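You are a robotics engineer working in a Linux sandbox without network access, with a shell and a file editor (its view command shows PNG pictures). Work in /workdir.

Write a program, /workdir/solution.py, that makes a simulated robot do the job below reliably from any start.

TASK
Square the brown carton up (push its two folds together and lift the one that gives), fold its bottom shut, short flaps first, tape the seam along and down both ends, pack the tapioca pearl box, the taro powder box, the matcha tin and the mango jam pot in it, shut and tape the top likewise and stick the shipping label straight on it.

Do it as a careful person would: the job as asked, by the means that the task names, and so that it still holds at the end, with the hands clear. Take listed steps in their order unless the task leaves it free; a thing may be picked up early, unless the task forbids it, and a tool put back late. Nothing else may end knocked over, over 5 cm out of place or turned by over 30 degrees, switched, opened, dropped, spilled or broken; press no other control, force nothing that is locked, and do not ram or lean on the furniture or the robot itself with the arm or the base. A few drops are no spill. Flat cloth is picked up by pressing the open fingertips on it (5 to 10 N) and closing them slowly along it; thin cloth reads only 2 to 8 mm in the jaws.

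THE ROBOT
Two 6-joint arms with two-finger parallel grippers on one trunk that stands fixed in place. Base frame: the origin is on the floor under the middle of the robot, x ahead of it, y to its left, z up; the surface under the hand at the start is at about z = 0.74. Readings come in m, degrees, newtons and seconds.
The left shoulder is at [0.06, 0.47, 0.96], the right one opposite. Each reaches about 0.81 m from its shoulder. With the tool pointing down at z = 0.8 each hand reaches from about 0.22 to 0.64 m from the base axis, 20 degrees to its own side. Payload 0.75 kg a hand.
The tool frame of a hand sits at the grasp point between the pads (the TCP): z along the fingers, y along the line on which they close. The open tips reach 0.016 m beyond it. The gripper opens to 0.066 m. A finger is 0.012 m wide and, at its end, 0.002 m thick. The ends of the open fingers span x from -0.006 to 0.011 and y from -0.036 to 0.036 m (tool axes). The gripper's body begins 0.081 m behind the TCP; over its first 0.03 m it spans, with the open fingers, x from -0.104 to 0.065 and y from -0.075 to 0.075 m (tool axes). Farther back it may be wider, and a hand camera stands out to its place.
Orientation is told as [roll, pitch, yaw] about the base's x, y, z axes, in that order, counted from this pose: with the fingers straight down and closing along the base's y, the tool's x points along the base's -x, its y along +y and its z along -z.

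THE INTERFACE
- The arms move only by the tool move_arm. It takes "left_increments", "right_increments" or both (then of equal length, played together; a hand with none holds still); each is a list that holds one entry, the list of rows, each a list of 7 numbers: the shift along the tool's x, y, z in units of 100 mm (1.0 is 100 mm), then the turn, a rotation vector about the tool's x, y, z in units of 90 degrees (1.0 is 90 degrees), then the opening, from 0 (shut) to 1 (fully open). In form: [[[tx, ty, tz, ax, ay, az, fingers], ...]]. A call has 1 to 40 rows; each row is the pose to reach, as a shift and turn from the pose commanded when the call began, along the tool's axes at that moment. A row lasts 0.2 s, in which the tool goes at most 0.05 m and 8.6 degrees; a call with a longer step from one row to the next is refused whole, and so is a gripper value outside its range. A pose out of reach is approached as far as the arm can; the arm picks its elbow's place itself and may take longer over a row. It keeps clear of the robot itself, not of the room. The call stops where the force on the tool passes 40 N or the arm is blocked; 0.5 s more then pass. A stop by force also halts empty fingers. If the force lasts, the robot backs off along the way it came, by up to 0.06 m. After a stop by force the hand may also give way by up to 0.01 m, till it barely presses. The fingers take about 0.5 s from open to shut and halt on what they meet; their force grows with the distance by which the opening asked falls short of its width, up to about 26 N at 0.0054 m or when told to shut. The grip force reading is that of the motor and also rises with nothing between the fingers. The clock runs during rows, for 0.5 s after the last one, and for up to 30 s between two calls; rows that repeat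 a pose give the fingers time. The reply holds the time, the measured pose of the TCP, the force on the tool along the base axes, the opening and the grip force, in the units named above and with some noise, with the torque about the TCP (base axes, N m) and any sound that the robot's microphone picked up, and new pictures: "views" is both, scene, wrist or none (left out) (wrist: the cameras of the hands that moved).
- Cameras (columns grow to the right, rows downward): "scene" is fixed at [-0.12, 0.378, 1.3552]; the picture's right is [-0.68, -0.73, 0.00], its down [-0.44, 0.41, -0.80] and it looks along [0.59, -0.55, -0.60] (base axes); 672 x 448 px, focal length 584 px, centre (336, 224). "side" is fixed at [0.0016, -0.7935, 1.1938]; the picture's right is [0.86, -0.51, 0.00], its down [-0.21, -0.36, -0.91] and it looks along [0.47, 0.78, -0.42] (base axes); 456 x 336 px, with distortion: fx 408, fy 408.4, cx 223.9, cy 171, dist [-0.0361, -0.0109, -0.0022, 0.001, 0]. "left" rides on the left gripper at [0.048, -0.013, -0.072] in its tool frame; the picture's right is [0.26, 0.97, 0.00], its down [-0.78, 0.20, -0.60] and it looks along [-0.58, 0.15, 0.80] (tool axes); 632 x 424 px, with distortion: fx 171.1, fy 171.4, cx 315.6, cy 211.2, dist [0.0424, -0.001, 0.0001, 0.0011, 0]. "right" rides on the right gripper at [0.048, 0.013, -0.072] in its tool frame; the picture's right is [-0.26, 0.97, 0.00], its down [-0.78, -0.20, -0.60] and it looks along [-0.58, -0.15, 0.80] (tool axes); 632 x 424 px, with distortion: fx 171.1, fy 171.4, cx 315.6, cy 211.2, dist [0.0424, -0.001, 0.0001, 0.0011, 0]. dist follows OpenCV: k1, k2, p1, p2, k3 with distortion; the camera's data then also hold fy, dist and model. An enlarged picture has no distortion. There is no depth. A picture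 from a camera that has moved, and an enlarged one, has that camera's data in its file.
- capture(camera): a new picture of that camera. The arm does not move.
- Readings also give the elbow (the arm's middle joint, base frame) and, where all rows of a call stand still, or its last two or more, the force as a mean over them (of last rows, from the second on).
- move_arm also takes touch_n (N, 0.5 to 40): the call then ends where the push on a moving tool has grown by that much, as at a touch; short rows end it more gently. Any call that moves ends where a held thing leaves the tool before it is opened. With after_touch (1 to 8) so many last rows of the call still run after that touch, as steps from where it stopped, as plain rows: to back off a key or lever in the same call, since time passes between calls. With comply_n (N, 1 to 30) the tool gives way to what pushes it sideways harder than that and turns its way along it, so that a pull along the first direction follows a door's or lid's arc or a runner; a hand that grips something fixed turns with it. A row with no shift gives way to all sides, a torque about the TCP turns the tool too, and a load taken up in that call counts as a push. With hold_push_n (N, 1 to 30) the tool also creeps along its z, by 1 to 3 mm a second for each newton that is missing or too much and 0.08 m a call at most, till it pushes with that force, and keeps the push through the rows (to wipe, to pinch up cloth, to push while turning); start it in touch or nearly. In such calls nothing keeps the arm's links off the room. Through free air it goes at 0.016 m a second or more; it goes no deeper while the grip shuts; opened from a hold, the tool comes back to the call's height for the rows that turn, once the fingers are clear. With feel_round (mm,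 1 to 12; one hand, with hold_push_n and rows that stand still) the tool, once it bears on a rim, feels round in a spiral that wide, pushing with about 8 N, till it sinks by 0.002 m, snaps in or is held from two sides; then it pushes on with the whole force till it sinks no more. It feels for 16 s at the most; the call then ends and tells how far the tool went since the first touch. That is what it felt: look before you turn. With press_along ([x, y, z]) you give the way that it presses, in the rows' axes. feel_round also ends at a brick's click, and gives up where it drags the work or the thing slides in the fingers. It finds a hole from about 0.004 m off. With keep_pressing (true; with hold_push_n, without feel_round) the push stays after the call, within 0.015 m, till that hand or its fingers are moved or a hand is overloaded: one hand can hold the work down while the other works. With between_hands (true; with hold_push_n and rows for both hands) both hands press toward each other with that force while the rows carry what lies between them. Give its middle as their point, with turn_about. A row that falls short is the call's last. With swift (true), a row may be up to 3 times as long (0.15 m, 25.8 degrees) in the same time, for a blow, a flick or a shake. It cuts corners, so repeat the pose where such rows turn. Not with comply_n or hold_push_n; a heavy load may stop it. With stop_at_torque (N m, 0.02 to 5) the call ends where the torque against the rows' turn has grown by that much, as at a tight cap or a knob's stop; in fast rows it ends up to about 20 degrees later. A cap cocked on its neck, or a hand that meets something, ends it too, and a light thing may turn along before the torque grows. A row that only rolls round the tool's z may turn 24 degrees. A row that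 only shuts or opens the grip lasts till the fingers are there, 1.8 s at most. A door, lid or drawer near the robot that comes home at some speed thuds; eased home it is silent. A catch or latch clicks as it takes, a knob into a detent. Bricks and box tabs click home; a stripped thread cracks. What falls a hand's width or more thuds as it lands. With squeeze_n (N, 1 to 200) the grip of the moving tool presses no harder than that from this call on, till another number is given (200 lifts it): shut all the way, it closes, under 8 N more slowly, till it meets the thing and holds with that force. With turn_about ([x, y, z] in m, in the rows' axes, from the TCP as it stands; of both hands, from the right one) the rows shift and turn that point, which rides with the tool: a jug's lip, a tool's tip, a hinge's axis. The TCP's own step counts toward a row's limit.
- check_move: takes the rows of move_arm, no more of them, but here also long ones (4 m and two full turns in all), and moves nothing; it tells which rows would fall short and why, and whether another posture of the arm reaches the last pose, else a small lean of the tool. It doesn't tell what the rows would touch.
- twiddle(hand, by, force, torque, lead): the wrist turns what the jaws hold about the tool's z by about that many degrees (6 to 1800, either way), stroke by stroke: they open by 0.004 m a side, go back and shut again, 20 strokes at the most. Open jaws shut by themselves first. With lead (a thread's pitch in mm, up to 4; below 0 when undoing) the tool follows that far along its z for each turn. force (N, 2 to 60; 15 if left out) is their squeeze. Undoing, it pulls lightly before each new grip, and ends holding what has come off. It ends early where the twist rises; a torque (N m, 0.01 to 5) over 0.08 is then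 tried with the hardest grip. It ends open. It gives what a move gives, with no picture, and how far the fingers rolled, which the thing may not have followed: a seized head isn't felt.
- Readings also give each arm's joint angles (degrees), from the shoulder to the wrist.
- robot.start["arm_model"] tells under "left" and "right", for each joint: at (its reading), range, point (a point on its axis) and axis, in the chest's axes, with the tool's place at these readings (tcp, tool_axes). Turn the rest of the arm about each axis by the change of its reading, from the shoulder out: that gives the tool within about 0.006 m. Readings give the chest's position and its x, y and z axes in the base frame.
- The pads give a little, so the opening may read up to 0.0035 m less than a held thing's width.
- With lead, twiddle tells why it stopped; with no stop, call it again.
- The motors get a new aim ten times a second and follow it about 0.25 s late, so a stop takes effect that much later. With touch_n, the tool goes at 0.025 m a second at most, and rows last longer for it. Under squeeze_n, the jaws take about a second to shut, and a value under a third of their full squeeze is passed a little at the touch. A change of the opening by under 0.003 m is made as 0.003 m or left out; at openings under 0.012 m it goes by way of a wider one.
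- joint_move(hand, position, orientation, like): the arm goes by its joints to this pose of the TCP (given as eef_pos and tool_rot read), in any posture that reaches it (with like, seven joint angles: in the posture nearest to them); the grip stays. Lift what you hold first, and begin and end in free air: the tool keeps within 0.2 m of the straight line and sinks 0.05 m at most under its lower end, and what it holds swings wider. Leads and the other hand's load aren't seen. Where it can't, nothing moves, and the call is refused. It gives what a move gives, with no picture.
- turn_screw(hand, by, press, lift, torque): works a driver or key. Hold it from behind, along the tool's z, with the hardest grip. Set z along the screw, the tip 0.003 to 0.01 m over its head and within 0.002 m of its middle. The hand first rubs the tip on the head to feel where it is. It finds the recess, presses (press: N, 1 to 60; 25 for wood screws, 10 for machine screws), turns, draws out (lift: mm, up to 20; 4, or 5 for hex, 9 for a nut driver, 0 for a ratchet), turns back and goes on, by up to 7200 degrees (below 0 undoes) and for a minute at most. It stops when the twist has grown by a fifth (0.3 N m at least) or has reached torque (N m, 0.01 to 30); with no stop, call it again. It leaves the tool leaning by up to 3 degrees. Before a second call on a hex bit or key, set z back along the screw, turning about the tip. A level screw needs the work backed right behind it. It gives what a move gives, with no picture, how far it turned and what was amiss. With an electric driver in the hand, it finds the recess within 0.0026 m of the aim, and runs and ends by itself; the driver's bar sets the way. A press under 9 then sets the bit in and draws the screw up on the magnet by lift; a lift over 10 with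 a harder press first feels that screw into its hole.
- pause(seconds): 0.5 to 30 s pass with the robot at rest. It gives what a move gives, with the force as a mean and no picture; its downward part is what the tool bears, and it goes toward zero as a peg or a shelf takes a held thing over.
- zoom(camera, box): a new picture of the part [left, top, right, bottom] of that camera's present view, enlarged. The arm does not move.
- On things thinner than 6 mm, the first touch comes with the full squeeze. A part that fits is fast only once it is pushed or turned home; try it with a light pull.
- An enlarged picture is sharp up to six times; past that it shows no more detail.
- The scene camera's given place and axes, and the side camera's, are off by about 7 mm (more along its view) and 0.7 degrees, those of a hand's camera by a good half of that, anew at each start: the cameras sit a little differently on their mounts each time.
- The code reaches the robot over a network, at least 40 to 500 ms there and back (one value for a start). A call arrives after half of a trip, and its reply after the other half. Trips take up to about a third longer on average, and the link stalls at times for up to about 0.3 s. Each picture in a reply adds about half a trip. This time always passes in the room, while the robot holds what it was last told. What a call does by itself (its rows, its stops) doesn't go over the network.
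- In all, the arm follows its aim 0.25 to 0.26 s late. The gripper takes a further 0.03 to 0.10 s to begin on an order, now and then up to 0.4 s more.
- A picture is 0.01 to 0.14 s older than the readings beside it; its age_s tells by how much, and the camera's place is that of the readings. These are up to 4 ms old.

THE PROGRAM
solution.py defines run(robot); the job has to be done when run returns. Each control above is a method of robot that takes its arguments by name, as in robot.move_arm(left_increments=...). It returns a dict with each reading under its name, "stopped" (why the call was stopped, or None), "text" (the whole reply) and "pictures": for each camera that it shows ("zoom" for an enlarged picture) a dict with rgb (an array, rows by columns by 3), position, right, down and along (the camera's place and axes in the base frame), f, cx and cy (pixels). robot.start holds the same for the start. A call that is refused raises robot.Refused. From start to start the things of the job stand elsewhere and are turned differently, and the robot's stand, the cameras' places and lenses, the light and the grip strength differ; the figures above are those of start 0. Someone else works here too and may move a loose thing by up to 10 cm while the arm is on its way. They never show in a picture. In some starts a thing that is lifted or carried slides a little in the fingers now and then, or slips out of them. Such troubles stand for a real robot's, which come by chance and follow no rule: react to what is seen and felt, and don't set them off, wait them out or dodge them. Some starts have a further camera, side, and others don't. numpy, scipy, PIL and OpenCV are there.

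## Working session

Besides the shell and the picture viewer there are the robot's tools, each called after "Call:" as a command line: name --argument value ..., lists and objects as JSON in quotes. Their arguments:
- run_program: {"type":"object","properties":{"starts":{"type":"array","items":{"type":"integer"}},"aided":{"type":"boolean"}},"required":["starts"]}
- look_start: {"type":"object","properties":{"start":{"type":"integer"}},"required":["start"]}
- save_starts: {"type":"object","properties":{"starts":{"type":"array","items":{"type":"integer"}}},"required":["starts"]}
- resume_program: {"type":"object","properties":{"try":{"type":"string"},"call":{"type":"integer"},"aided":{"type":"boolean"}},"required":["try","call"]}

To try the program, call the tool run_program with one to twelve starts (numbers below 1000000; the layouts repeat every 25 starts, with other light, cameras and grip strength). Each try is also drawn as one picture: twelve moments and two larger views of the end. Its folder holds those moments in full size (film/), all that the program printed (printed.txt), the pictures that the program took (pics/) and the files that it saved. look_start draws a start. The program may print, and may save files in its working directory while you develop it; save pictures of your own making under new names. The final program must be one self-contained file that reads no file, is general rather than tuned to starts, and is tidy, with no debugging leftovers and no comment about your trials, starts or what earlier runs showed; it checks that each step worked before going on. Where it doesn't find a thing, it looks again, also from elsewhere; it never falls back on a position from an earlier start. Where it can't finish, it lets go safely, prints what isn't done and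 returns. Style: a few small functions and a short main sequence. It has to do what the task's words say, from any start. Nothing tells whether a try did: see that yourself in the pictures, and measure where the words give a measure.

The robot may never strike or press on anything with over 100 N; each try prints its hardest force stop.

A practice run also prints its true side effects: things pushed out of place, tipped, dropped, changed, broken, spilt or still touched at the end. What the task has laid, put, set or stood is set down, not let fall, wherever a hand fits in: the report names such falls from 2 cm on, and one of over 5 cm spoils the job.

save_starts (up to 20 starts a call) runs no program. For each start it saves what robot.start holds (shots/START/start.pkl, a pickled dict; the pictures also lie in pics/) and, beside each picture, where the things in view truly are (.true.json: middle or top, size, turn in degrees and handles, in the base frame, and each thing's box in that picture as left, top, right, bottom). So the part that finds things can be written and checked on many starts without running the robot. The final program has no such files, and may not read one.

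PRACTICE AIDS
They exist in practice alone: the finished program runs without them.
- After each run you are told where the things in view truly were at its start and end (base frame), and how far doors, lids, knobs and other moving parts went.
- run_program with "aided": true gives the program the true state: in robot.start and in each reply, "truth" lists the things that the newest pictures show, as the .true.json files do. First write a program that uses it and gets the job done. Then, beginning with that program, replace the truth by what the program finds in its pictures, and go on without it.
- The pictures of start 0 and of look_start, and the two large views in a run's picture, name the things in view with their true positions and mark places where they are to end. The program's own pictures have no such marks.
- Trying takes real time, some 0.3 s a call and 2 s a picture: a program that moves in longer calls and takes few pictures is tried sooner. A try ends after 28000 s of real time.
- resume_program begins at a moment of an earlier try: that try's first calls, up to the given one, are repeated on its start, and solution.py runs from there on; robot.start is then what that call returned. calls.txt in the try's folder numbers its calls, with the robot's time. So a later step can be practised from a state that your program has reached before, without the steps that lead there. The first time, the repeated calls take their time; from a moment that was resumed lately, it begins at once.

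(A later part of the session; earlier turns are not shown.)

```bash
cd /workdir && cat src/a_motion.py
```

```text
import re
from contextlib import suppress
from itertools import product

import cv2
import numpy as np
from scipy.ndimage import (binary_closing, binary_opening, distance_transform_edt, gaussian_filter1d,
                           map_coordinates, uniform_filter1d)
from scipy.spatial.transform import Rotation

X, Y, Z = np.eye(3)
TABLE = 0.74
DOWN = np.diag([-1.0, 1.0, -1.0])       # fingers straight down, closing along y
TIP = 0.016                             # from the grasp point to the fingertips
OPEN = 0.066


class Failed(Exception):
    """A step did not work."""


# ---------------------------------------------------------------- geometry

def vec(*v):
    return np.array(v, float)


def unit(v):
    return np.asarray(v, float) / np.linalg.norm(v)


def wrap(degrees, period=360):
    return (degrees + period / 2) % period - period / 2


def turn(axis, degrees):
    a = np.radians(degrees)
    k = np.array([[0, -axis[2], axis[1]], [axis[2], 0, -axis[0]], [-axis[1], axis[0], 0]])
    return np.eye(3) + np.sin(a) * k + (1 - np.cos(a)) * k @ k


def rotvec(rot):
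    return Rotation.from_matrix(rot).as_rotvec()


def rotmat(v):
    return Rotation.from_rotvec(v).as_matrix()


def heading(v):
    return np.degrees(np.arctan2(v[1], v[0]))


def level(azimuth):
    return turn(Z, azimuth)[:, 0]


def tool(azimuth, lean=0.0, roll=0.0):
    """Fingers leaning from straight down toward an azimuth; at roll 0 the camera is underneath."""
    return turn(Z, azimuth) @ turn(Y, -lean) @ DOWN @ turn(Z, roll)


def between(starts, ends, step):
    """Even steps from each start pose to its end pose; a radian of turn counts as 0.25 m."""
    legs = [(p0, r0, p1 - p0, rotvec(r1 @ r0.T)) for (p0, r0), (p1, r1) in zip(starts, ends)]
    length = max(max(np.linalg.norm(shift), 0.25 * np.linalg.norm(spin)) for *_, shift, spin in legs)
    count = max(1, int(np.ceil(length / step)))
    return [[(pos + t * shift, rotmat(t * spin) @ rot) for pos, rot, shift, spin in legs]
            for t in np.arange(1, count + 1) / count]


# ---------------------------------------------------------------- arms

SHOULDER = {'left': vec(0.06, 0.47, 0.96), 'right': vec(0.06, -0.47, 0.96)}
UPPER, KINK, FORE, HAND = 0.3059, 11.31, 0.3, 0.1997
LIMITS = np.array([[-175, 175], [-104, 70], [20, 178], [-175, 175], [5, 126], [-175, 175]])
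FLANGE = np.array([[0, 0, 1], [0, 1, 0], [-1, 0, 0.0]])
DROOP = vec(0, 0.15, 0.09, 0.2, 0.2, 0)             # degrees per N m of the arm's weight
STIFFNESS = vec(1.2, 5.5, 5.5, 1.2, 1.2, 0.15)       # N m per degree
FRICTION = vec(0.14, 0.8, 0.5, 0.3, 0.3, 0.2)       # degrees by which a joint stops short
LEVERS = np.radians([0.3, 0.3, 0.25, 0.15, 0.15, 0.15])     # metres of travel per degree, roughly
GRIPPER = [(0, -0.055, -0.085, 0.026), (0, 0, -0.09, 0.034), (0, 0.055, -0.085, 0.026), (0.05, 0, -0.075, 0.022),
           (-0.085, 0, -0.105, 0.032), (-0.045, 0, -0.125, 0.025), (0, 0, -0.14, 0.036)]
FINGER = [(0.002, 0.009, 0.007), (0.007, -0.012, 0.012), (0.015, -0.042, 0.02)]
HULL = np.array([(0, 0, -0.171, 0.047), (-0.096, 0, -0.115, 0.037), (0.045, 0, -0.086, 0.036),
                 (0, 0.042, -0.081, 0.051), (0, -0.042, -0.081, 0.051), (0, 0.028, -0.018, 0.04),
                 (0, -0.028, -0.018, 0.04)])        # the hand as the robot sees it when it keeps clear of its stand


def chain(side, q):
    """Forward kinematics: points and axes of the joints, and the tool's position and axes."""
    s = -1 if side == 'left' else 1
    waist = turn(Z, s * q[0])
    elbow = SHOULDER[side] + UPPER * (waist @ turn(Y, q[1] + KINK))[:, 2]
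    fore = waist @ turn(Y, q[1] + q[2] - 90) @ turn(X, s * q[3])
    wrist = elbow + FORE * fore[:, 0]
    hand = fore @ turn(Y, q[4]) @ turn(X, s * q[5])
    points = np.array([SHOULDER[side], SHOULDER[side], elbow, wrist, wrist, wrist])
    axes = np.array([s * Z, waist[:, 1], waist[:, 1], s * fore[:, 0], fore[:, 1], s * hand[:, 0]])
    return points, axes, wrist + HAND * hand[:, 0], hand @ FLANGE


def posture(side, pos, rot):
    """Inverse kinematics, with the arm stretched if the pose is too far."""
    s = -1 if side == 'left' else 1
    w = pos - HAND * rot[:, 2] - SHOULDER[side]
    d = np.clip(np.linalg.norm(w), 0.02, UPPER + FORE)
    lift = np.arccos(min(1, (UPPER ** 2 + d * d - FORE ** 2) / (2 * UPPER * d)))
    q1 = np.degrees(np.arctan2(np.hypot(w[0], w[1]), w[2]) - lift) - KINK
    q2 = np.degrees(np.arccos(min(1, (d * d - UPPER ** 2 - FORE ** 2) / (2 * UPPER * FORE)))) + KINK
    m = (turn(Z, heading(w)) @ turn(Y, q1 + q2 - 90)).T @ rot @ FLANGE.T
    q3, q4, q5 = np.degrees([np.arctan2(m[1, 0], -m[2, 0]), np.arccos(np.clip(m[0, 0], -1, 1)),
                             np.arctan2(m[0, 1], m[0, 2])])
    return vec(s * heading(w), q1, q2, s * q3, q4, s * q5)


def margin(q):
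    """Degrees left to the nearest end of a joint's range."""
    return min((q - LIMITS[:, 0]).min(), (LIMITS[:, 1] - q).min())


def weight_torques(side, q):
    points, axes, _, rot = chain(side, q)
    shoulder, elbow, wrist = points[1:4]
    masses = [(0.8, 0.3 * shoulder + 0.7 * elbow, 1), (0.73, 0.38 * elbow + 0.62 * wrist, 2),
              (0.87, wrist + 0.1 * rot[:, 2] - 0.017 * rot[:, 0], 5)]
    return sum((np.cross(c - points, -9.8 * m * Z) * axes).sum(1) * (np.arange(6) <= last)
               for m, c, last in masses)


def balls(side, q, width, load=()):
    """The forearm, the hand and its load as balls: rows of x, y, z, radius."""
    points, _, pos, rot = chain(side, q)
    fingers = [(0, s * (width / 2 + out), z, r) for s in (-1, 1) for out, z, r in FINGER]
    hand = np.array(GRIPPER + fingers + list(load))
    hand[:, :3] = pos + hand[:, :3] @ rot.T
    return np.vstack([hand, np.column_stack([np.linspace(points[2], points[3], 7), np.full(7, 0.04)])])


def box(centre, axes, size):
    return np.asarray(centre, float), axes, np.asarray(size) / 2


FIXTURES = [box((0.5, 0, TABLE - 0.1), np.eye(3), (2, 3, 0.2)),         # the table
            box((0, 0, 0.66), np.eye(3), (0.34, 1.24, 0.38)),           # the robot's stand
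            box((0.9, -0.2, 0.88), np.eye(3), (0.4, 0.7, 0.28))]        # the back of the table, with the leaflet
NOTHING = np.array([[9.0, 9, 9, 0]])


class Room:
    """Boxes and balls to keep clear of."""

    def __init__(self, boxes, others=NOTHING):
        self.centres, self.axes, self.halves = map(np.array, zip(*boxes))
        self.others = others

    def clearance(self, own):
        over = np.abs(np.einsum('bkj,kji->bki', own[:, None, :3] - self.centres, self.axes)) - self.halves
        to_boxes = np.linalg.norm(np.maximum(over, 0), axis=2) + np.minimum(over.max(2), 0)
        to_others = np.linalg.norm(own[:, None, :3] - self.others[:, :3], axis=2) - self.others[:, 3]
        return (np.minimum(to_boxes.min(1), to_others.min(1)) - own[:, 3]).min()


GUARDED = Room([box((0, 0, 0.6), np.eye(3), (0.326, 1.3, 0.452))])


def route(clearance, start, goal):
    """Joint angles along a short way that keeps clear, by way of up to two random postures."""
    def steps(corners):
        return np.vstack([np.linspace(a, b, 2 + int(np.abs(b - a) @ LEVERS / 0.035))[1:]
                          for a, b in zip(corners, corners[1:])])

    def free(way):
        ends = [(start, clearance(start)), (goal, clearance(goal))]
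        return all(clearance(q) > min(0.03, *(c - 0.003 + 0.15 * np.abs(q - end) @ LEVERS for end, c in ends))
                   for q in way[random.permutation(len(way))])

    if margin(goal) < 0:
        raise Failed('a pose is out of reach')
    random = np.random.default_rng(0)
    if free(steps([start, goal])):
        return steps([start, goal])
    for spread in (8, 14, 20, 30, 45):
        ways = []
        for count in (1, 2) * 120:
            vias = [start + (goal - start) * t + spread * (random.normal(size=6) - vec(0, 0.7, 0.3, 0, 0, 0))
                    for t in np.sort(random.random(count))]
            if min(map(margin, vias)) > 8:
                ways.append(steps([start, *vias, goal]))
        for way in sorted(ways, key=len):
            if free(way):
                return way
    raise Failed('there is no free way for an arm')


class Arm:
    """One arm. Its poses are true poses: the joints' offsets, droop and friction are allowed for."""

    def __init__(self, side, reading):
        self.side = side
        self.base = np.zeros(3)             # true minus given place of its shoulder, in mm
        self.offset = np.zeros(6)           # true minus read joint angles
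        self.mount = np.zeros(6)            # true minus given camera pose: mm and degrees in the tool's axes
        self.table = None                   # the table's colour in its camera
        self.slack = np.zeros(6)            # the way in which each joint moved last
        self.unload()
        self.read(reading)
        self.grip = 1.0
        self.lost = False                   # whether the pose last commanded is uncertain
        self.restart()

    def unload(self):
        self.load = []                      # balls round the thing in the hand
        self.weight = 0.0, np.zeros(3)      # its weight and its middle, in the tool's axes
        self.point = TIP * Z                # where the tool pushes, in its own axes
        self.source = None                  # the pose at which the thing was picked up

    def read(self, reading):
        self.q = np.delete(reading[self.side + '_joint angles'], 2)
        self.width = reading[self.side + '_width']
        self.force = np.array(reading[self.side + '_wrist_force'])

    def tool_at(self, q):
        pos, rot = chain(self.side, q)[2:]
        return pos + self.base / 1000, rot

    def joints_for(self, pos, rot):
        return posture(self.side, pos - self.base / 1000, rot)

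    def pose(self):
        return self.tool_at(self.q + self.offset)

    def tips(self):
        pos, rot = self.pose()
        return pos + TIP * rot[:, 2]

    def trail(self):
        """How far the tool is from its aim."""
        return np.linalg.norm(self.pose()[0] - self.aim[0])

    def balls(self, q=None, grip=None):
        own = balls(self.side, self.aim_q if q is None else q, max(self.width, OPEN * (grip or 0)), self.load)
        return own + np.r_[self.base / 1000, 0]

    def restart(self):
        """Go on from where the arm is."""
        self.push = np.zeros(3)             # the force that the tool is to exert
        self.aim = self.pose()
        self.aim_q = self.q + self.offset
        self.sent = self.command(self.aim_q, self.push)

    def command(self, q, push):
        points, axes, pos, rot = chain(self.side, q)
        weight, middle = self.weight
        torques = sum((np.cross(pos + rot @ at - points, force) * axes).sum(1)
                      for at, force in ((self.point, push), (middle, weight * Z)))
        motor = (q - self.offset - DROOP * weight_torques(self.side, q) + FRICTION * self.slack
                 + torques / STIFFNESS)
        return chain(self.side, motor)[2:]

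    def leeway(self, q, push=0 * Z):
        """How far the command stays from the zone that the robot keeps free round its stand."""
        pos, rot = self.command(q, push)
        return GUARDED.clearance(np.column_stack([pos + HULL[:, :3] @ rot.T, HULL[:, 3]]))

    def advance(self, pos, rot):
        """Make a pose the aim and give the command that leads there."""
        q = self.joints_for(pos, rot)
        self.slack = np.clip(self.slack + wrap(q - self.aim_q) / 0.4, -1, 1)
        self.aim, self.aim_q = (pos, rot), q
        return self.command(q, self.push)


class Rig:
    """The robot: moves its arms and takes pictures."""

    def __init__(self, robot):
        self.robot = robot
        self.left, self.right = Arm('left', robot.start), Arm('right', robot.start)
        self.arms = self.left, self.right
        self.places = {}                    # name: where it was seen last
        self.things = {}                    # name: boxes that the arms keep clear of
        self.packed = []                    # the goods that are in the carton
        self.creased = set()                # the carton's stances in which its long flaps have been bent
        self.spare = None                   # a map of the room that there is on the table

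    def call(self, name, **arguments):
        reply = getattr(self.robot, name)(**arguments)
        if 'left_width' in reply:
            self.left.read(reply)
            self.right.read(reply)
        return reply

    def other(self, arm):
        return self.left if arm is self.right else self.right

    def boxes(self, *without):
        return [b for name, boxes in self.things.items() if name not in without for b in boxes]

    def ease(self, arm, poses, *without):
        """From 0 to 1, how well the arm can take these poses; below 0 it can't."""
        postures = [arm.joints_for(*pose[:2]) for pose in poses]
        joints = (min(map(margin, postures)) - 3) / 25
        if joints < 0:
            return joints
        return min(1, joints, arm.leeway(postures[0]) / 0.02,
                   Room(FIXTURES[2:] + self.boxes(*without)).clearance(arm.balls(postures[0], 1)) / 0.015)

    def anchor(self, arm):
        """Moves are told relative to the last command; one absolute move makes that command known again."""
        pos, rot = arm.sent
        try:
            self.call('joint_move', hand=arm.side, position=pos.tolist(), like=np.insert(arm.q, 2, 0).tolist(),
                      orientation=Rotation.from_matrix(rot @ DOWN.T).as_euler('xyz', degrees=True).tolist())
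            arm.lost = False
        except self.robot.Refused:
            pass

    def travel(self, arm, pos, rot, grip=None, **options):
        """Go through free air, round the things that are known."""
        if arm.lost:
            self.anchor(arm)
        room = Room(FIXTURES + self.boxes(), self.other(arm).balls())
        way = route(lambda q: room.clearance(arm.balls(q, grip)), arm.aim_q, arm.joints_for(pos, rot))
        return self.move({arm: [(*arm.tool_at(q), grip) for q in way]}, step=0.035, **options)

    def move(self, paths, step=0.025, **options):
        """Follow {arm: [(position, axes, opening), ...]}; None keeps a value. Gives the last reply."""
        arms = list(paths)
        rows = [[arm.sent + (arm.grip,) for arm in arms]]
        for goals in zip(*paths.values()):
            ends = []
            for arm, (pos, rot, grip) in zip(arms, goals):
                ends.append((arm.aim[0] if pos is None else pos, arm.aim[1] if rot is None else rot))
                arm.grip = arm.grip if grip is None else grip
            for poses in between([arm.aim for arm in arms], ends, step):
                commands = [arm.advance(*pose) for arm, pose in zip(arms, poses)]
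                rows += [[pose + (arm.grip,) for arm, pose in zip(arms, part)]
                         for part in between([row[:2] for row in rows[-1]], commands, 0.035)]
        for first in range(1, len(rows), 40):
            increments = {}
            for arm, part in zip(arms, zip(*rows[first:first + 40])):
                pos, rot = arm.sent
                increments[arm.side + '_increments'] = [[
                    [*(rot.T @ (p - pos) * 10).tolist(), *(rotvec(rot.T @ r) * 2 / np.pi).tolist(), float(g)]
                    for p, r, g in part]]
                arm.sent = part[-1][:2]
            reply = self.call('move_arm', **increments, **options)
            self.judge(reply)
        return reply

    def judge(self, reply):
        short = [(float(m), float(d)) for m, d in re.findall(r'short by ([\d.]+) m and ([\d.]+) deg', reply['text'])]
        for arm in self.arms:
            arm.lost |= bool(reply['stopped'] or short)
            if reply['stopped']:
                arm.restart()
                arm.sent = chain(arm.side, arm.q)[2:]
        if reply['stopped'] or any(m > 0.012 or d > 8 for m, d in short):
            raise Failed('an arm was stopped' if reply['stopped'] else 'a pose is out of reach')

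    def go(self, arm, pos=None, rot=None, grip=None, **options):
        return self.move({arm: [(pos, rot, grip)]}, **options)

    def release(self, arms, opening, lift):
        self.move({arm: [(None, None, opening)] for arm in arms})
        self.move({arm: [(arm.aim[0] + lift * Z, None, None)] for arm in arms})
```

```bash
cd /workdir && cat src/d_square.py src/e_flaps.py
```

```text
# ---------------------------------------------------------------- squaring the carton

WORK = Place((0.34, -0.162, TABLE), -38)        # where both hands reach all of the carton
PACK = Place((0.35, -0.2, TABLE), -25)          # where the right hand reaches all of its inside
ROOMY = 0.04 * X                                # a skewed carton stands further out, clear of the robot
PINCH = tool(22, 90, -90)                       # takes the upper flap of a lying carton


def rim_of(place, stance):
    """The frame of a standing carton at the height of its upper folds."""
    return place.shifted(0, 0, STANCES[stance][1] + HEIGHT / 2)


def slant(angle):
    """From the middle of a standing carton to the middle of its left wall, if its corners have this angle."""
    return level(angle) * (WIDTH + CARD) / 2


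def pin_pose(flat, inward=0.0, height=0.005):
    """The left fingertips at the narrow ledge that the lowest flap shows. A lying carton's x points away."""
    return flat.pose(vec(inward - HEIGHT / 2 - FLAP, 0.045, height), tool(-15, 43, 72), 0)


def fold_pose(flat, angle, depth, height=0.0):
    """The lower right finger is so deep under the right fold, which has risen by this angle."""
    rot = tool(90, 45, 90)
    fold = -LENGTH / 2 * Y + CARD * Z + turn(X, -angle) @ vec(-0.015, -WIDTH - 0.001, -CARD)
    return flat.pose(fold + turn(X, -max(angle, 45)) @ Y * depth + height * Z + OPEN / 2 * rot[:, 1], rot, 1)


def upper_edge(angle):
    """The point at which the upper flap of a carton that lies on its side is taken."""
    return vec(-HEIGHT / 2 - FLAP, 0.06 - WIDTH * np.cos(np.radians(angle)), WIDTH * np.sin(np.radians(angle)) + 0.005)


def opening_place(rig):
    """Where the left hand reaches the flat carton, clear of the robot, and the carton has room to rise."""
    outline = [(0.137, y, 0) for y in np.linspace(-0.29, 0.14, 12)] + [(x, 0.15, 0) for x in (0, 0.05, 0.1)]
    outline.append((-0.145, 0.045, 0))

    def merit(flat):
        q = rig.left.joints_for(*pin_pose(flat, -0.012, 0.001)[:2])
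        return min(1, spare(rig, [flat.at(*point) for point in outline]) / 0.015, (margin(q - rig.left.offset) - 5) / 9,
                   rig.left.leeway(q, -9 * Z) / 0.02, (flat.at(-0.137, -0.29, 0)[0] - 0.17) / 0.03,
                   (flat.centre[0] - 0.37) / 0.08) - flat.at(-0.1, 0, 0)[1]

    return max((spot(n) for n in product(range(420, 481, 5), range(-230, -119, 10), range(-24, 1, 3))), key=merit)


def bear_down(rig, arm, force):
    """Press on what is just below. Gives the height at which the fingertips come to rest."""
    arm.push = -force * Z
    rig.move({arm: [(None, None, None)] * 2})
    return arm.tips()[2] - TABLE


def press_pose(flat, height=0.011, tilt=1.2):
    """Astride the lower layer's hinge, the flat carton rocks till both right fingertips bear on it."""
    return flat.pose(vec(-0.03, -LENGTH / 2, height), turn(X, tilt) @ tool(0), 1)


def press_flat(rig, flat, tilt=1.2):
    rig.travel(rig.right, *press_pose(flat, 0.06, tilt))
    rig.move({rig.right: [press_pose(flat, tilt=tilt)]}, step=0.012)
    bear_down(rig, rig.right, 14)


def lift_off(rig, arm, height=0.05):
    arm.push = 0 * Z
    rig.move({arm: [(arm.aim[0] + up * Z, None, None) for up in (0.003, height)]})


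def drag_flat(rig, goal):
    """Slide the flat carton under the right fingertips till it lies at the goal. Gives its place."""
    for tries, tilt in enumerate((1.2, 1.2, 2.5, 0, 1.8, 0.6)):
        flat = find_carton(rig, flat_model(rig.places['carton']), rig.arms)
        if flat.near(goal, 0.007 + 0.002 * tries, 3 + 0.5 * tries):
            return flat
        press_flat(rig, flat, tilt)
        start, end = (press_pose(place, tilt=tilt) for place in (flat, goal))
        way = end[0] - start[0]
        rig.right.push += 6 * way / max(0.02, np.linalg.norm(way))      # against the friction
        rig.move({rig.right: [start, end]}, step=0.008)
        lift_off(rig, rig.right)
        rig.places['carton'] = goal
    raise Failed('the flat carton does not slide')


def pin_flat(rig, flat):
    """While the right hand holds the carton, the left fingertips glide over the ledge as far as they can."""
    left = rig.left
    rig.travel(left, *pin_pose(flat, -0.012, 0.07))
    press_flat(rig, flat.shifted(0.03, 0.04, 0), 0)
    rig.move({left: [pin_pose(flat, -0.012, 0.001)]}, step=0.008)
    table = bear_down(rig, left, 9)
    for height in table + vec(0.006, 0.0075, 0.0045, 0.006):
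        left.push = 0 * Z
        rig.move({left: [pin_pose(flat, -0.012, 0.02), pin_pose(flat, -0.008, height + 0.003)]}, step=0.008)
        height += left.aim[0][2] - left.pose()[0][2]
        rig.move({left: [pin_pose(flat, -0.008, height), pin_pose(flat, 0.007, height)]}, step=0.002)
        for force in (3, 10):
            left.push = flat.axes @ vec(3, 0, -force)
            rig.move({left: [pin_pose(flat, 0.007, table + 0.002)] * 2})
        rig.note('in', (flat.axes.T @ (rig.left.tips() - flat.at(-HEIGHT / 2 - FLAP, 0.045, table)) * 1e3).round(1), round(table * 1e3, 1))
        if 0.0012 < left.tips()[2] - TABLE - table < 0.0055:
            left.push -= 4.5 * Z
            rig.go(left)
            return lift_off(rig, rig.right)
    raise Failed('the fingertips are not on the lowest flap')


def push_folds(rig, flat):
    """The left hand keeps the left fold in place; the right one pushes the other toward it and lifts it."""
    left, right = rig.arms
    pin_flat(rig, flat)
    rig.travel(right, *fold_pose(flat, 0, -0.018, 0.05))
    rig.move({right: [fold_pose(flat, 0, -0.018, -0.0095)]}, step=0.012)
    skim = bear_down(rig, right, 5) - right.width / 2 * np.sqrt(0.5) + 0.001    # a finger on the table would jam
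    right.push = flat.axes @ Y * 3
    rig.move({right: [fold_pose(flat, 0, -0.018, skim - 0.0095), fold_pose(flat, 2, 0.012, skim + 0.0055)]}, step=0.004)
    for angle in (10, 20, 30, 45, 60, 75, 90, 100, 110):
        right.push = flat.axes @ turn(X, -max(angle, 45)) @ Z * 3
        rig.move({right: [fold_pose(flat, angle, 0.018)]}, step=0.008)
        if angle <= 30 and right.trail() > 0.012 or angle == 30 and not agrees(rig, carton_model('lying', flat, angle)):
            raise Failed('the carton does not open')
    rig.call('pause', seconds=15)
    right.push = 0 * Z
    rig.move({right: [fold_pose(flat, angle, 0.018) for angle in range(100, 39, -10)]
              + [fold_pose(flat, 35, -0.03), fold_pose(flat, 35, -0.05, 0.05)]}, step=0.012)
    left.push = 0 * Z
    rig.move({left: [pin_pose(flat, 0.002, 0.018), pin_pose(flat, 0, 0.12)]})


def pinch_flaps(rig, *arms):
    rig.move({arm: [(None, None, 0)] for arm in arms})
    if not all(0.0012 < arm.width < 0.008 for arm in arms):
        raise Failed('a flap is not in the fingers')


def stand_up(rig, lying, edge, depth, goal):
    """Pinch the upper flap of a lying carton and stand the carton up with that flap on top.

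    edge: where to take the flap; depth: from there to the carton's far end; goal: that point's place at the
    end, with x pointing out of the carton.
    """
    arm, bite = rig.right, 0.04
    rig.travel(arm, *lying.pose(edge - 0.02 * PINCH[:, 2], turn(Y, 22) @ PINCH, 1))
    rig.move({arm: [lying.pose(edge + bite * X, PINCH)]}, step=0.012)
    pinch_flaps(rig, arm)
    depth -= bite
    path = []
    for angle in range(0, 91, 10):
        s, c = np.sin(np.radians(angle)), np.cos(np.radians(angle))
        tips = lying.at(*(edge + bite * X))
        tips += (vec(0.25 + edge[2], goal.centre[1], 0) - tips) * (1 - c)
        tips[2] = TABLE + depth * s + edge[2] * c + 0.02 + 0.05 * s
        path.append(Place(tips, lying.yaw).pose(0 * Z, turn(Y, angle) @ PINCH))
    above = goal.shifted(0, 0, depth + 0.07)
    path += [Place(tips, lying.yaw).toward(above, t).pose(0 * Z, turn(Y, 90) @ PINCH) for t in np.arange(1, 7) / 6]
    rig.move({arm: path}, step=0.015)
    rig.go(arm, arm.aim[0] - 0.07 * Z, step=0.01)
    rig.release([arm], 0.6, 0.07)


def flap_poses(rim, angle, height=FLAP - 0.035):
    """The left and the right hand's pose on the long flaps."""
    return [rim.pose(side * (slant(angle) - 0.05 * X) + height * Z, tool(0, lean)) for side, lean in ((1, 35), (-1, 22))]


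def take_flaps(rig, rim, angle):
    for arm, (pos, rot, _) in zip(rig.arms, flap_poses(rim, angle, FLAP + 0.02)):
        rig.travel(arm, pos, rot, 1)
    carry(rig, rim, angle)
    pinch_flaps(rig, *rig.arms)


def carry(rig, rim, angle, torque=0):
    """Move the hands that are on the long flaps; the torque bends the walls."""
    apart = 2 * slant(angle) - 0.1 * X
    for arm, side in zip(rig.arms, (1, -1)):
        arm.push = side * rim.axes @ apart * torque / (0.2 * slant(angle)[1])
    rig.move({arm: [pose] for arm, pose in zip(rig.arms, flap_poses(rim, angle))}, step=0.012)


def overbend(rig, rim, angle):
    """The walls spring back, so bend them well past square, in the air; then set the carton down at its place."""
    goal = Place(WORK.at(0, 0, rim.centre[2] - TABLE), WORK.yaw)
    lifted = Place(goal.centre + ROOMY + 0.06 * Z, goal.yaw)
    take_flaps(rig, rim, angle)
    carry(rig, rim.shifted(0, 0, 0.06), angle)
    carry(rig, lifted, angle)
    for to in np.linspace(angle, 137, 7)[1:]:
        carry(rig, lifted, to, 0.27 * min(1, (to - angle) / 50))
    rig.call('pause', seconds=15)
    for to in np.linspace(137, 89, 5)[1:]:
        carry(rig, lifted, to, 0.27 * (to - 89) / 48)
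    for height in (0.03, 0.002):
        carry(rig, goal.shifted(0, 0, height), 89)
    rig.release(rig.arms, 0.5, 0.07)


def slide(rig, rim, goal):
    """Draw the open carton to the goal by its long flaps."""
    take_flaps(rig, rim, 90)
    for t in np.linspace(0, 1, 5):
        carry(rig, rim.toward(goal, t).shifted(0, 0, 0.002), 90)
    rig.release(rig.arms, 0.5, 0.07)


def clamp_poses(middle, tilt, gap=0.0, roll=0):
    """Both hands on the long walls. Tilted fingertips reach further, but slide on the card."""
    out = WIDTH / 2 + CARD + gap + 0.005 * np.sin(np.radians(tilt))
    return [middle.pose(side * out * Y, turn(Y, roll - 22 * side) @ tool(-90 * side, 90 - tilt), 1) for side in (1, -1)]


def clamp(rig, middle, tilt, force=0, **options):
    for arm, side in zip(rig.arms, (1, -1)):
        arm.push = middle.axes @ Y * -side * force
    rig.move({arm: [pose] for arm, pose in zip(rig.arms, clamp_poses(middle, tilt, **options))}, step=0.012)


def tip_over(rig, rim):
    """Lay the carton, which stands bottom up, on its far end. Gives its place."""
    start = rim.shifted(-0.01, 0, -0.05)
    middle = Place((0.37, -0.17, start.centre[2]), -10)
    for arm, pose in zip(rig.arms, clamp_poses(start, 42, gap=0.025)):
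        rig.travel(arm, *pose)
    clamp(rig, start, 42)
    for t in np.linspace(0, 1, 6):
        clamp(rig, start.toward(middle, t), 42 - 38 * t * t, force=8)
    for roll in range(0, 91, 15):
        a = np.radians(roll)
        place = middle.shifted(0.03 * roll / 90, 0, 0.14 * np.cos(a) + 0.1335 * np.sin(a) - 0.12)
        clamp(rig, place, 4, force=10, roll=roll)
    place = place.shifted(0, 0, -0.021)
    for force, gap in ((10, 0), (0, 0), (0, 0.03)):
        clamp(rig, place, 4, force, gap=gap, roll=90)
    rig.move({arm: [(arm.aim[0] + vec(0, 0.03 * side, 0.1), None, None)] for arm, side in zip(rig.arms, (1, -1))})
    return spot(place.numbers())


# ---------------------------------------------------------------- the carton's flaps

def fold_short_flap(rig, rim, end, depth):
    """Pinch the flap and turn it, which can't skew the carton; then crease it with one finger."""
    arm, upright = rig.right, tool(90, 29)
    hinge = vec(end * LENGTH / 2, 0.03, -CARD)

    def bend(angle):
        return turn(Y, -end * angle)

    def pinch(angle, reach=0.056):
        return rim.pose(hinge + bend(angle) @ vec(end * CARD / 2, 0, reach), bend(angle) @ upright)

    def press(angle, lean=0, width=0.048):
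        tips = hinge + bend(angle) @ vec(end * CARD, 0, 0.056) - bend(lean) @ X * end * width / 2
        return rim.pose(tips, bend(lean) @ upright, width / OPEN)

    rig.travel(arm, *pinch(0, 0.11)[:2], 1)
    rig.move({arm: [pinch(0)]}, step=0.012)
    rig.go(arm, grip=0)
    rig.move({arm: [pinch(angle) for angle in range(8, 57, 8)]}, step=0.015)
    arm.push = rim.axes @ bend(60) @ X * -end * 4
    rig.move({arm: [pinch(57)] + [press(56 + 18 * t ** 0.7, 56 * (1 - t), 0.01 + 0.038 * min(1, 1.3 * t))
                                  for t in np.arange(1, 13) / 12]})
    arm.push = -5 * Z
    rig.move({arm: [press(angle) for angle in np.linspace(84, depth, 7)]}, step=0.012)
    rig.call('pause', seconds=12)
    arm.push = 0 * Z
    rig.move({arm: [press(angle) for angle in np.linspace(depth - 14, 62, 5)]})
    rig.go(arm, arm.aim[0] + 0.1 * Z)


def fold_short_flaps(rig, rim, depth):
    """The left hand bears on the edge of a long flap, so that the carton stays where it is."""
    pos, rot, _ = rim.pose(vec(0, 0.064, FLAP + 0.0065), tool(-80, 85))
    rig.travel(rig.left, pos + 0.03 * Z, rot, 1)
    rig.go(rig.left, pos, step=0.01)
    rig.left.push = -14 * Z
    rig.go(rig.left)
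    for end in (-1, 1):
        fold_short_flap(rig, rim, end, depth)
    rig.left.push = 0 * Z
    rig.go(rig.left, pos + 0.03 * Z)


def on_flap(side, angle, gap=CARD, reach=0.06):
    """A point on the outside of the left (1) or right (-1) long flap."""
    return side * WIDTH / 2 * Y + turn(X, side * angle) @ vec(0, side * gap, reach)


def pinch_long(rim, angle, reach=0.054):
    return rim.pose(on_flap(1, angle, CARD / 2, reach) - 0.085 * X, turn(X, angle) @ tool(0, 50, 180))


def hold_short_flaps(rig, rim):
    """Short flaps that stand a little high jam the long ones. So the right fingers spread between them and bear
    down, while the left hand turns its long flap over them."""
    left, right = rig.arms

    def wedge(height, grip):
        return rim.pose(vec(0, -0.001, height), tool(90, 12), grip)

    rig.travel(left, *pinch_long(rim, 0, FLAP + 0.02)[:2], 1)
    rig.move({left: [pinch_long(rim, 0)]}, step=0.012)
    pinch_flaps(rig, left)
    rig.travel(right, *wedge(0.11, 0.5))
    rig.move({right: [wedge(0.012, 0.5)]}, step=0.015)
    rig.go(right, grip=1)
    rig.move({right: [wedge(-0.017, 1)]}, step=0.008)
    rig.move({left: [pinch_long(rim, angle) for angle in range(12, 53, 10)]}, step=0.012)
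    rig.go(right, grip=0.5)
    rig.move({right: [wedge(0.11, 0.5)]})


def fold_long_flaps(rig, rim, pinched):
    """The left hand may have its flap pinched. It ends astride the seam, holding both flaps shut."""
    left, right = rig.arms

    def on_right(*point):
        return rim.pose(on_flap(-1, *point) - 0.01 * X, tool(90, 25), 1)

    def astride(angle, gap=CARD, height=0.0):
        rot = tool(-40, 40)
        return rim.pose(on_flap(1, angle, gap) + vec(-0.055, 0, height) - OPEN / 2 * rot[:, 1], rot, 1)

    rig.travel(right, *on_right(0, 0.03))
    rig.move({right: [on_right(0)]}, step=0.008)
    for angle, other in ((20, 52), (40, 52), (55, 45), (75, 35), (88, 30)):
        right.push = rim.axes @ turn(X, -angle) @ Y * (7.5 if pinched else angle / 12)
        left.push = -right.push * (X + Y) * pinched
        rig.move({left: [pinch_long(rim, other) if pinched else (None, None, None)], right: [on_right(angle)]},
                 step=0.008)
    left.push, right.push = 0 * Z, -14 * Z
    rig.move({left: [(None, None, None)], right: [on_right(90)]})
    rig.release([left], 0.6, 0.07)
    rig.travel(left, *astride(30, 0.02, 0.05))
    rig.move({left: [astride(30, 0.02)]}, step=0.012)
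    for angle in (40, 55, 70, 80, 90):
        left.push = rim.axes @ turn(X, angle) @ Y * -6
        rig.move({left: [astride(angle)]}, step=0.01)
    right.push = 0 * Z
    height = bear_down(rig, left, 18) + TABLE - rim.centre[2] - CARD
    rig.note('astride', round(height * 1e3, 1))
    if abs(height) > 0.012:
        raise Failed('the long flaps are not shut')
    rig.move({right: [on_right(90, 0.05, 0.01)]})
```

```bash
cd /workdir && cat src/c_model.py src/c_search.py
```

```text
# ---------------------------------------------------------------- the things

LENGTH, WIDTH, HEIGHT, FLAP, CARD = 0.24, 0.17, 0.1, 0.0865, 0.0035
GOODS = {'tapioca pearl box': (0.095, 0.052, 0.04), 'taro powder box': (0.085, 0.05, 0.036),
         'matcha tin': (0.054, 0.054, 0.041), 'mango jam pot': (0.054, 0.054, 0.041)}
POTS = 'matcha tin', 'mango jam pot'
STRAIGHT, SHORT_FOLDED = (0, 0, 0, 0), (82, 0, 82, 0)       # the bends of the far, left, near and right flap
AJAR, SHUT = (88, 50, 88, 50), (90, 90, 90, 90)
STANCES = {                             # the carton's axes, the height of its middle, and its lower flaps
    'lying': (np.column_stack([-Y, Z, -X]), CARD, STRAIGHT),
    'on its flaps': (np.eye(3), 0.137, STRAIGHT),
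    'on its end': (turn(Y, -90), 0.1235, SHUT),
    'upright': (np.eye(3), 0.054, SHUT),
}


class Place:
    """A level frame. Poses in it are given by the fingertips."""

    def __init__(self, centre, yaw):
        self.centre, self.yaw, self.axes = np.array(centre, float), yaw, turn(Z, yaw)

    def at(self, *point):
        return self.centre + self.axes @ point

    def shifted(self, *point):
        return Place(self.at(*point), self.yaw)

    def toward(self, other, share):
        return Place(self.centre + (other.centre - self.centre) * share, self.yaw + (other.yaw - self.yaw) * share)

    def near(self, other, metres, degrees):
        return np.linalg.norm(self.centre - other.centre) < metres and abs(self.yaw - other.yaw) < degrees

    def pose(self, tips, rot, grip=None):
        return self.at(*(tips - TIP * rot[:, 2])), self.axes @ rot, grip

    def numbers(self):
        return np.r_[self.centre[:2] * 1000, self.yaw]


def spot(numbers):
    """The place on the table that a model's first three numbers tell."""
    return Place((numbers[0] / 1000, numbers[1] / 1000, TABLE), numbers[2])


def placed(boxes, origin, axes):
    return [(origin + axes @ centre, axes @ own, half) for centre, own, half in boxes]


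def carton_boxes(stance, place, angle, top, bottom):
    """Walls and flaps. The place of a lying carton is the middle of the long wall on which it lies."""
    boxes, short = [], level(angle)
    walls = [(X * LENGTH, short, WIDTH), (short * WIDTH, -X, LENGTH),
             (-X * LENGTH, -short, WIDTH), (-short * WIDTH, X, LENGTH)]
    for k, (across, along, length) in enumerate(walls):
        out = vec(along[1], -along[0], 0)
        middle, hinge = (across + CARD * out) / 2, HEIGHT / 2 + (0.0005 if k % 2 else -0.003)
        boxes.append(box(middle, np.column_stack([along, out, Z]), (length, CARD, 2 * hinge)))
        for side, bend in ((1, top[k]), (-1, bottom[k])):
            axes = turn(along, -side * bend) @ np.column_stack([along, out, side * Z])
            boxes.append(box(middle + side * hinge * Z + axes[:, 2] * FLAP / 2, axes, (length - 0.004, CARD, FLAP)))
    axes, height, _ = STANCES[stance]
    middle = height * Z + (stance == 'lying') * axes @ short * WIDTH / 2
    return placed(boxes, place.at(*middle), place.axes @ axes)


def carton_model(stance, place, angle=90, top=STRAIGHT):
    """Its numbers are the place, the angle of the corners and the bends of the upper and lower flaps."""
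    def build(n):
        return [(carton_boxes(stance, spot(n), n[3], n[4:8], n[8:]), 'card', 'table white cream slate purple green')]
    return Model(build, (*place.numbers(), angle, *top, *STANCES[stance][2]), (20, 20, 10, 10, *[5] * 4, *[2] * 4))


def flat_model(place):
    return Model(lambda n: [(carton_boxes('lying', spot(n), 2, STRAIGHT, STRAIGHT), 'card', 'table')],
                 place.numbers(), (50, 50, 20))


def disc(centre, radius, thickness, count=8):
    size = 2 * radius * 0.995, 2 * radius * np.tan(np.pi / count / 2), thickness
    return [box(centre, turn(Z, a), size) for a in np.arange(count) * 180 / count]


def block(size, colours, middle=(0, 0)):
    return [box((*middle, size[2] / 2), np.eye(3), size)], colours, 'table card'


def pot(colour):
    return [(disc((0, 0, 0.035), 0.027, 0.012), colour, 'table card white cream'),
            (disc((0, 0, 0.0408), 0.0205, 0.0004), 'white cream', colour)]


LOOKS = {                               # each thing's parts, and the yaws at which to seek it
    'tapioca pearl box': ([block(GOODS['tapioca pearl box'], 'cream white')], range(0, 180, 6)),
    'taro powder box': ([block(GOODS['taro powder box'], 'purple')], range(0, 180, 6)),
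    'matcha tin': (pot('green'), [0]),
    'mango jam pot': (pot('orange'), [0]),
    'label': ([([box((0, 0, 0.075), np.eye(3), (0.114, 0.076, 0.0004))], 'white cream', 'slate black table'),
               block((0.118, 0.12, 0.074), 'slate', (0.026, 0))], range(-60, 61, 6)),
    'tape gun': ([([box((0, 0, 0.029), np.eye(3), (0.127, 0.0195, 0.0325))], 'red', 'table card white'),
                  (disc((0.1245, 0.0265, 0.029), 0.0528, 0.053, 12), 'orange', 'table card white'),
                  (disc((0.1245, 0.0265, 0.055), 0.0377, 0.0004, 12), 'red', 'orange')], range(-180, 180, 4)),
}


def thing_model(name, place):
    def build(numbers):
        at = spot(numbers)
        return [(placed(boxes, at.centre + (place.centre[2] - TABLE) * Z, at.axes), *colours)
                for boxes, *colours in LOOKS[name][0]]
    return Model(build, place.numbers(), (20, 20, 20), 0.008)


def solid(name, place):
    """The boxes that a thing fills."""
    if name == 'tape gun':
        boxes = [*LOOKS[name][0][0][0], *disc((0.1245, 0.0265, 0.029), 0.053, 0.058, 4),
                 box((0.195, -0.018, 0.029), np.eye(3), (0.095, 0.06, 0.058))]
    elif name in POTS:
        boxes = disc((0, 0, 0.0205), 0.027, 0.041, 4)
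    else:
        boxes = [b for part in LOOKS[name][0] for b in part[0]]
    return placed(boxes, place.centre, place.axes)


# ---------------------------------------------------------------- finding the things

LOOKOUTS = {                            # position, and azimuth, lean and roll; a hand waits at its first one
    'left': [((0.36, 0.24, 1.06), (-45, 15, 0)), ((0.3, 0.2, 1.0), (60, 35, 180)),
             ((0.48, 0.12, 1.0), (-60, 35, 180)), ((0.5, 0.31, 1.04), (-90, 65, -130)),
             ((0.44, 0.01, 0.93), (-110, 20, 40)), ((0.28, -0.1, 1.0), (-10, 65, -170)),
             ((0.27, -0.09, 0.97), (-40, 50, -50)), ((0.28, -0.11, 1.02), (-120, 55, -170))],
    'right': [((0.36, -0.42, 1.06), (30, 15, 0)), ((0.33, -0.55, 1.0), (90, 60, 50)),
              ((0.32, -0.12, 0.95), (-40, 70, 120)), ((0.39, -0.23, 0.94), (-50, 45, -160)),
              ((0.29, 0.05, 0.93), (120, 5, 180)), ((0.51, -0.37, 0.95), (70, 60, -160))],
}


def park(rig, *arms):
    for arm in arms:
        pos, angles = LOOKOUTS[arm.side][0]
        rig.travel(arm, vec(*pos), tool(*angles))


def look(rig, arm):
    rig.call('pause', seconds=0.5)
    return View(arm, rig.call('capture', camera=arm.side)['pictures'][arm.side])


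def tour(rig, arms):
    """Views from those of their lookouts to which the arms can get."""
    for arm in arms:
        for pos, angles in LOOKOUTS[arm.side]:
            room = Room(FIXTURES + rig.boxes(), rig.other(arm).balls())
            if room.clearance(arm.balls(arm.joints_for(vec(*pos), tool(*angles)))) > 0.02:
                rig.travel(arm, vec(*pos), tool(*angles))
                yield look(rig, arm)
        park(rig, arm)


def spotted(views, model, yaws):
    """Fit the model where it is expected, or else wherever it is on the table."""
    expected = model.numbers
    for anywhere in (False, True):
        model.numbers = expected.copy()
        if anywhere:
            seek(views, model, yaws)
        fit(views, model, (16, 8, 4, 2, 2))
        if model.share > 0.42 and model.doubt[:2].max() < 2:
            return True
    model.numbers = expected
    return False


def agrees(rig, model, share=0.6, arms=None):
    """Whether the hands see the model from where they are."""
    fit([look(rig, arm) for arm in arms or rig.arms], model, (24, 12, 6, 3, 2))
    rig.note('agrees', model)
    return model.share > share


def find(rig, name, model, yaws, views, arms):
    """Look from elsewhere too, till the model fits."""
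    views, more = list(views), tour(rig, arms)
    while not spotted(views, model, yaws):
        views.append(next(more, None))
        if views[-1] is None:
            raise Failed(f'the {name} is not to be seen')
    rig.places[name] = spot(model.numbers)
    return rig.places[name]


def locate(rig, name, views):
    """Find one of the rigid things."""
    model = thing_model(name, rig.places.get(name, spot((0, 0, 0))))
    place = find(rig, name, model, LOOKS[name][1], views, {view.arm: None for view in views})
    rig.things[name] = solid(name, place)
    return place


def confirm(rig, arm, name):
    """A last look from close by, before the hand goes for a thing."""
    before, aim = rig.places[name], arm.aim
    if not locate(rig, name, [look(rig, arm)]).near(before, 0.015, 12) or arm.aim is not aim:
        raise Failed(f'the {name} is not where it was')
    return rig.places[name]


def find_carton(rig, model, arms):
    """Find the carton, which is expected to be like the model. Gives its place."""
    rig.things['carton'] = model.build(model.numbers)[0][0]
    park(rig, *arms)
    yaws = model.numbers[2] + np.arange(-45, 46, 3)
    place = find(rig, 'carton', model, yaws, [look(rig, arm) for arm in arms], arms)
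    rig.things['carton'] = model.build(model.numbers)[0][0]
    return place


def inside(points, boxes, reach):
    """Whether the points lie over or under any of the boxes, or within reach of that."""
    return np.any([(np.abs((points + (centre - points)[..., 2:] * Z - centre) @ axes) < half + reach).all(-1)
                   for centre, axes, half in boxes], axis=0)


def map_table(rig, views):
    """How far it is from each spot to the table's edge or to a thing that stays where it is."""
    cells = grid(*AREA, TABLE)
    free = np.any([palette('table')[view.sample(view.colours, cells)] for view in views], axis=0)
    free = binary_opening(free, iterations=2) | inside(cells, rig.things['carton'], 0.012)
    free = binary_closing(free | inside(cells, rig.boxes('carton', 'label'), 0.03), iterations=2)
    free &= ~inside(cells, rig.things['label'], 0)
    rig.spare = CELL * distance_transform_edt(free)


def spare(rig, points):
    return map_coordinates(rig.spare, ((np.array(points)[:, :2] - np.array(AREA)[:, 0]) / CELL).T, order=1).min()


def survey(rig):
    """Learn the arms' errors from the outline of the flat carton, then find everything."""
    rig.things = {'unknown': [box((0.5, 0, TABLE), np.eye(3), (1, 1.4, 0.17)),
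                              box((0.85, -0.1, 0.9), np.eye(3), (0.44, 0.9, 0.5))]}
    for _ in range(3):
        park(rig, *rig.arms)
        views, flat = list(tour(rig, rig.arms)), flat_model(spot((0, 0, 0)))
        seek(views, flat, range(-60, 61, 3))
        fit(views, flat, (24, 12, 6, 3, 2, 2), rig.arms)
        rig.note('flat', flat)
        if flat.share > 0.75:
            break
    else:
        raise Failed('the flat carton is not to be seen')
    for arm in rig.arms:
        arm.aim_q, arm.aim = arm.q + arm.offset, arm.pose()
    rig.things['carton'], rig.places['carton'] = flat.build(flat.numbers)[0][0], spot(flat.numbers)
    for name in LOOKS:
        locate(rig, name, views)
    del rig.things['unknown']
    rig.places['home of the gun'] = rig.places['tape gun']
    map_table(rig, views)


def look_round(rig, arms):
    """Find the loose things on the table anew."""
    views = list(tour(rig, arms))
    for name in ('tape gun', *GOODS):
        model = thing_model(name, rig.places[name])
        if name not in rig.packed and spotted(views, model, LOOKS[name][1]):
            rig.places[name] = spot(model.numbers)
            rig.things[name] = solid(name, rig.places[name])
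```

```bash
cd /workdir && tail -22 runs/101_start17/out.txt | cut -c1-180; echo; awk '/^== 11/,/^== 12/' runs/101_start1/out.txt | cut -c1-200; echo; awk '/^== 10/,/^== 11/' runs/101_start8/out.txt | cut -c1-160; grep -h grasp runs/101_*/out.txt | cut -c1-150; tail -qn3 runs/101_start{0,1,5,8,15}/out.txt | cut -c1-150
```

```text
[48] mango  364 94 -1 sh 0.92 e 5 3 -1  
[48] label 655 133 25 sh 0.84 e 4 2 1  
[48] tape g 407 -562 18 sh 0.86 e 5 3 0  
== 1 make_room at call 48
[51] tape g 407 -562 18 sh 0.70 e 5 2 0  
[58] tape g 370 -641 2 sh 0.58 e 6 2 1  
[58] goal [ 450. -220.  -24.]
== 2 open_carton at call 58
[64] carton 510 -149 3 sh 0.99 e 5 2 0  
[75] carton 448 -220 -24 sh 0.92 e 5 2 0  
[85] in [ 3.6 -6.3  3.3] 1.7
[98] agrees [ 455.1 -220.5  -23.4   29.8    0.1    0.2    0.8   -1.4    0.1   -1.2   -1.     0. ] share 0.83
== 3 stand_sleeve at call 107
[113] carton 455 -213 -23 51 sh 0.87 e 6 4 0 rw=51 
== 4 square_up at call 121
[127] carton 381 -154 -39 62 sh 0.83 e 6 2 0 rw=62 
[127] RETRY a pose is out of reach
[166] carton 380 -154 -38 62 sh 0.85 e 5 3 0 rw=62 
[166] RETRY a pose is out of reach
[205] carton 380 -154 -39 63 sh 0.87 e 5 3 0 rw=62 
[205] RETRY a pose is out of reach
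FAIL Failed('a pose is out of reach') attempt:1569 > square_up:1613 > overbend:1043 > take_flaps:1026 > travel:324 > route:179

== 11 fold_short at call 453
[459] carton 346 -200 -26 92 sh 0.97 e -3 0 -1  
[476] carton 337 -163 -38 92 sh 0.93 e -2 0 -1  
[484] STOP stopped in row 2 (right hand): the force on the tool passed its limit at 40 N (the readings are from after the < attempt fold_short fold_short_flaps fold_short_flap move
[484] RETRY an arm was stopped
[529] carton 343 -164 -36 92 sh 0.93 e -3 0 -1  
== 12 seal at call 551

== 10 pack_goods at call 352
[358] carton 347 -203 -27 93 sh 0.92 e -3 -1 0  
[364] carton 347 -203 -27 93 sh 0.90 e -3 -1 0  
[368] tapioc 297 226 60 sh 0.69 e -3 2 0  
[379] tapioc 396 -10 0 sh 0.94 e -2 1 -1  
[383] tapioc 394 -11 1 sh 1.00 e -4 0 0  
[394] agrees [ 412.9 -201.4  -26.3] share 0.99
[400] carton 349 -203 -27 92 sh 0.92 e -2 -1 0  
[404] taro p 305 51 1 sh 1.00 e -4 -2 0  
[415] agrees [ 381.1 -267.   -26.8] share 0.99
[421] carton 348 -205 -26 92 sh 0.90 e -3 -1 -1  
[425] matcha 422 101 8 sh 0.95 e -1 0 8  
[436] matcha 299 17 8 sh 0.98 e -1 0 8  
[440] matcha 368 68 3 sh 0.95 e -3 0 3  
[440] RETRY the matcha tin is not where it was
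[476] carton 348 -205 -26 92 sh 0.92 e -3 -1 0  
[480] matcha 369 68 12 sh 1.00 e -2 0 12  
[491] matcha 299 17 2 sh 0.91 e -1 0 2  
[495] matcha 296 16 2 sh 0.98 e -4 -1 2  
[507] agrees [ 311.7 -151.1  -25.1] share 1.00
[513] carton 348 -204 -26 92 sh 0.92 e -2 -1 0  
[517] mango  394 201 4 sh 1.00 e -2 -2 4  
[528] mango  302 18 0 sh 0.93 e 0 0 0  
[532] mango  299 18 0 sh 1.00 e -3 0 0  
[544] agrees [ 279.6 -216.4  -23.3] share 1.00
== 11 fold_short at call 544
[234] grasp [ -4.2  -0.8  -0.9  -0.1 -10.8  -1.5] share 0.61
[237] grasp [ -0.4   0.1  -3.6  -0.5 -11.9  -0.8] share 0.43
[608] grasp [ -5.5  -0.9   0.1  -0.7 -11.6  -1.4] share 0.61
[611] grasp [ -0.5   0.4   2.2  -0.2 -15.3  -0.5] share 0.54
[232] grasp [-4.1 -2.4 -1.7 -1.2 -1.3 -1.5] share 0.54
[235] grasp [-1.   1.2 -2.3 -0.  -1.2 -0.9] share 0.61
[597] grasp [-4.  -1.9 -0.  -1.1 -1.8 -1.3] share 0.53
[600] grasp [-1.1  1.8 -0.5  0.1 -1.6 -0.8] share 0.60
[270] grasp [ -7.5  -0.4  -1.3  -0.5 -13.1  -1.4] share 0.68
[273] grasp [ -1.1   0.3  -2.3  -0.3 -14.   -0.3] share 0.51
[582] grasp [ -5.5  -0.2  -1.2  -0.7 -13.5  -1.3] share 0.63
[585] grasp [ -0.2   0.3  -1.8  -0.2 -14.2  -0.3] share 0.60
[234] grasp [ -4.7   0.3   0.6   0.3 -14.5  -0.8] share 0.59
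[237] grasp [ -2.7   0.9  -1.2   0.1 -14.9  -0.4] share 0.57
[546] grasp [ -6.2   0.3   0.6   0.4 -14.2  -1.1] share 0.59
[549] grasp [ -2.9   1.3  -1.5   0.3 -14.6  -0.5] share 0.61
[284] grasp [-4.2 -1.  -0.7 -0.1 -0.9 -1.6] share 0.63
[287] grasp [ 1.8  0.9 -3.4  0.3 -1.7 -0.9] share 0.61
[635] grasp [-4.6 -0.7 -2.2 -0.2 -0.8 -1.7] share 0.64
[638] grasp [ 0.2  0.9 -4.8 -0.1 -2.1 -1.2] share 0.59
[667] carton 349 -150 -42 90 sh 0.76 e -4 4 -1  
[671] agrees [ 374.3 -117.9  -43.4] share 0.83
== end at call 671
[656] carton 348 -161 -36 91 sh 0.79 e -2 0 -1  
[660] agrees [ 372.  -130.6  -36.9] share 0.95
== end at call 660
[605] carton 342 -155 -40 91 sh 0.82 e -5 -4 0  
[609] agrees [ 369.2 -122.6  -40.3] share 0.74
== end at call 609
[694] carton 354 -149 -37 92 sh 0.85 e -3 -2 0  
[698] agrees [ 378.9 -117.2  -39.7] share 0.94
== end at call 698
[641] carton 349 -153 -37 91 sh 0.81 e 2 1 -1  
[645] agrees [ 372.4 -122.2  -38. ] share 0.80
== end at call 645
```

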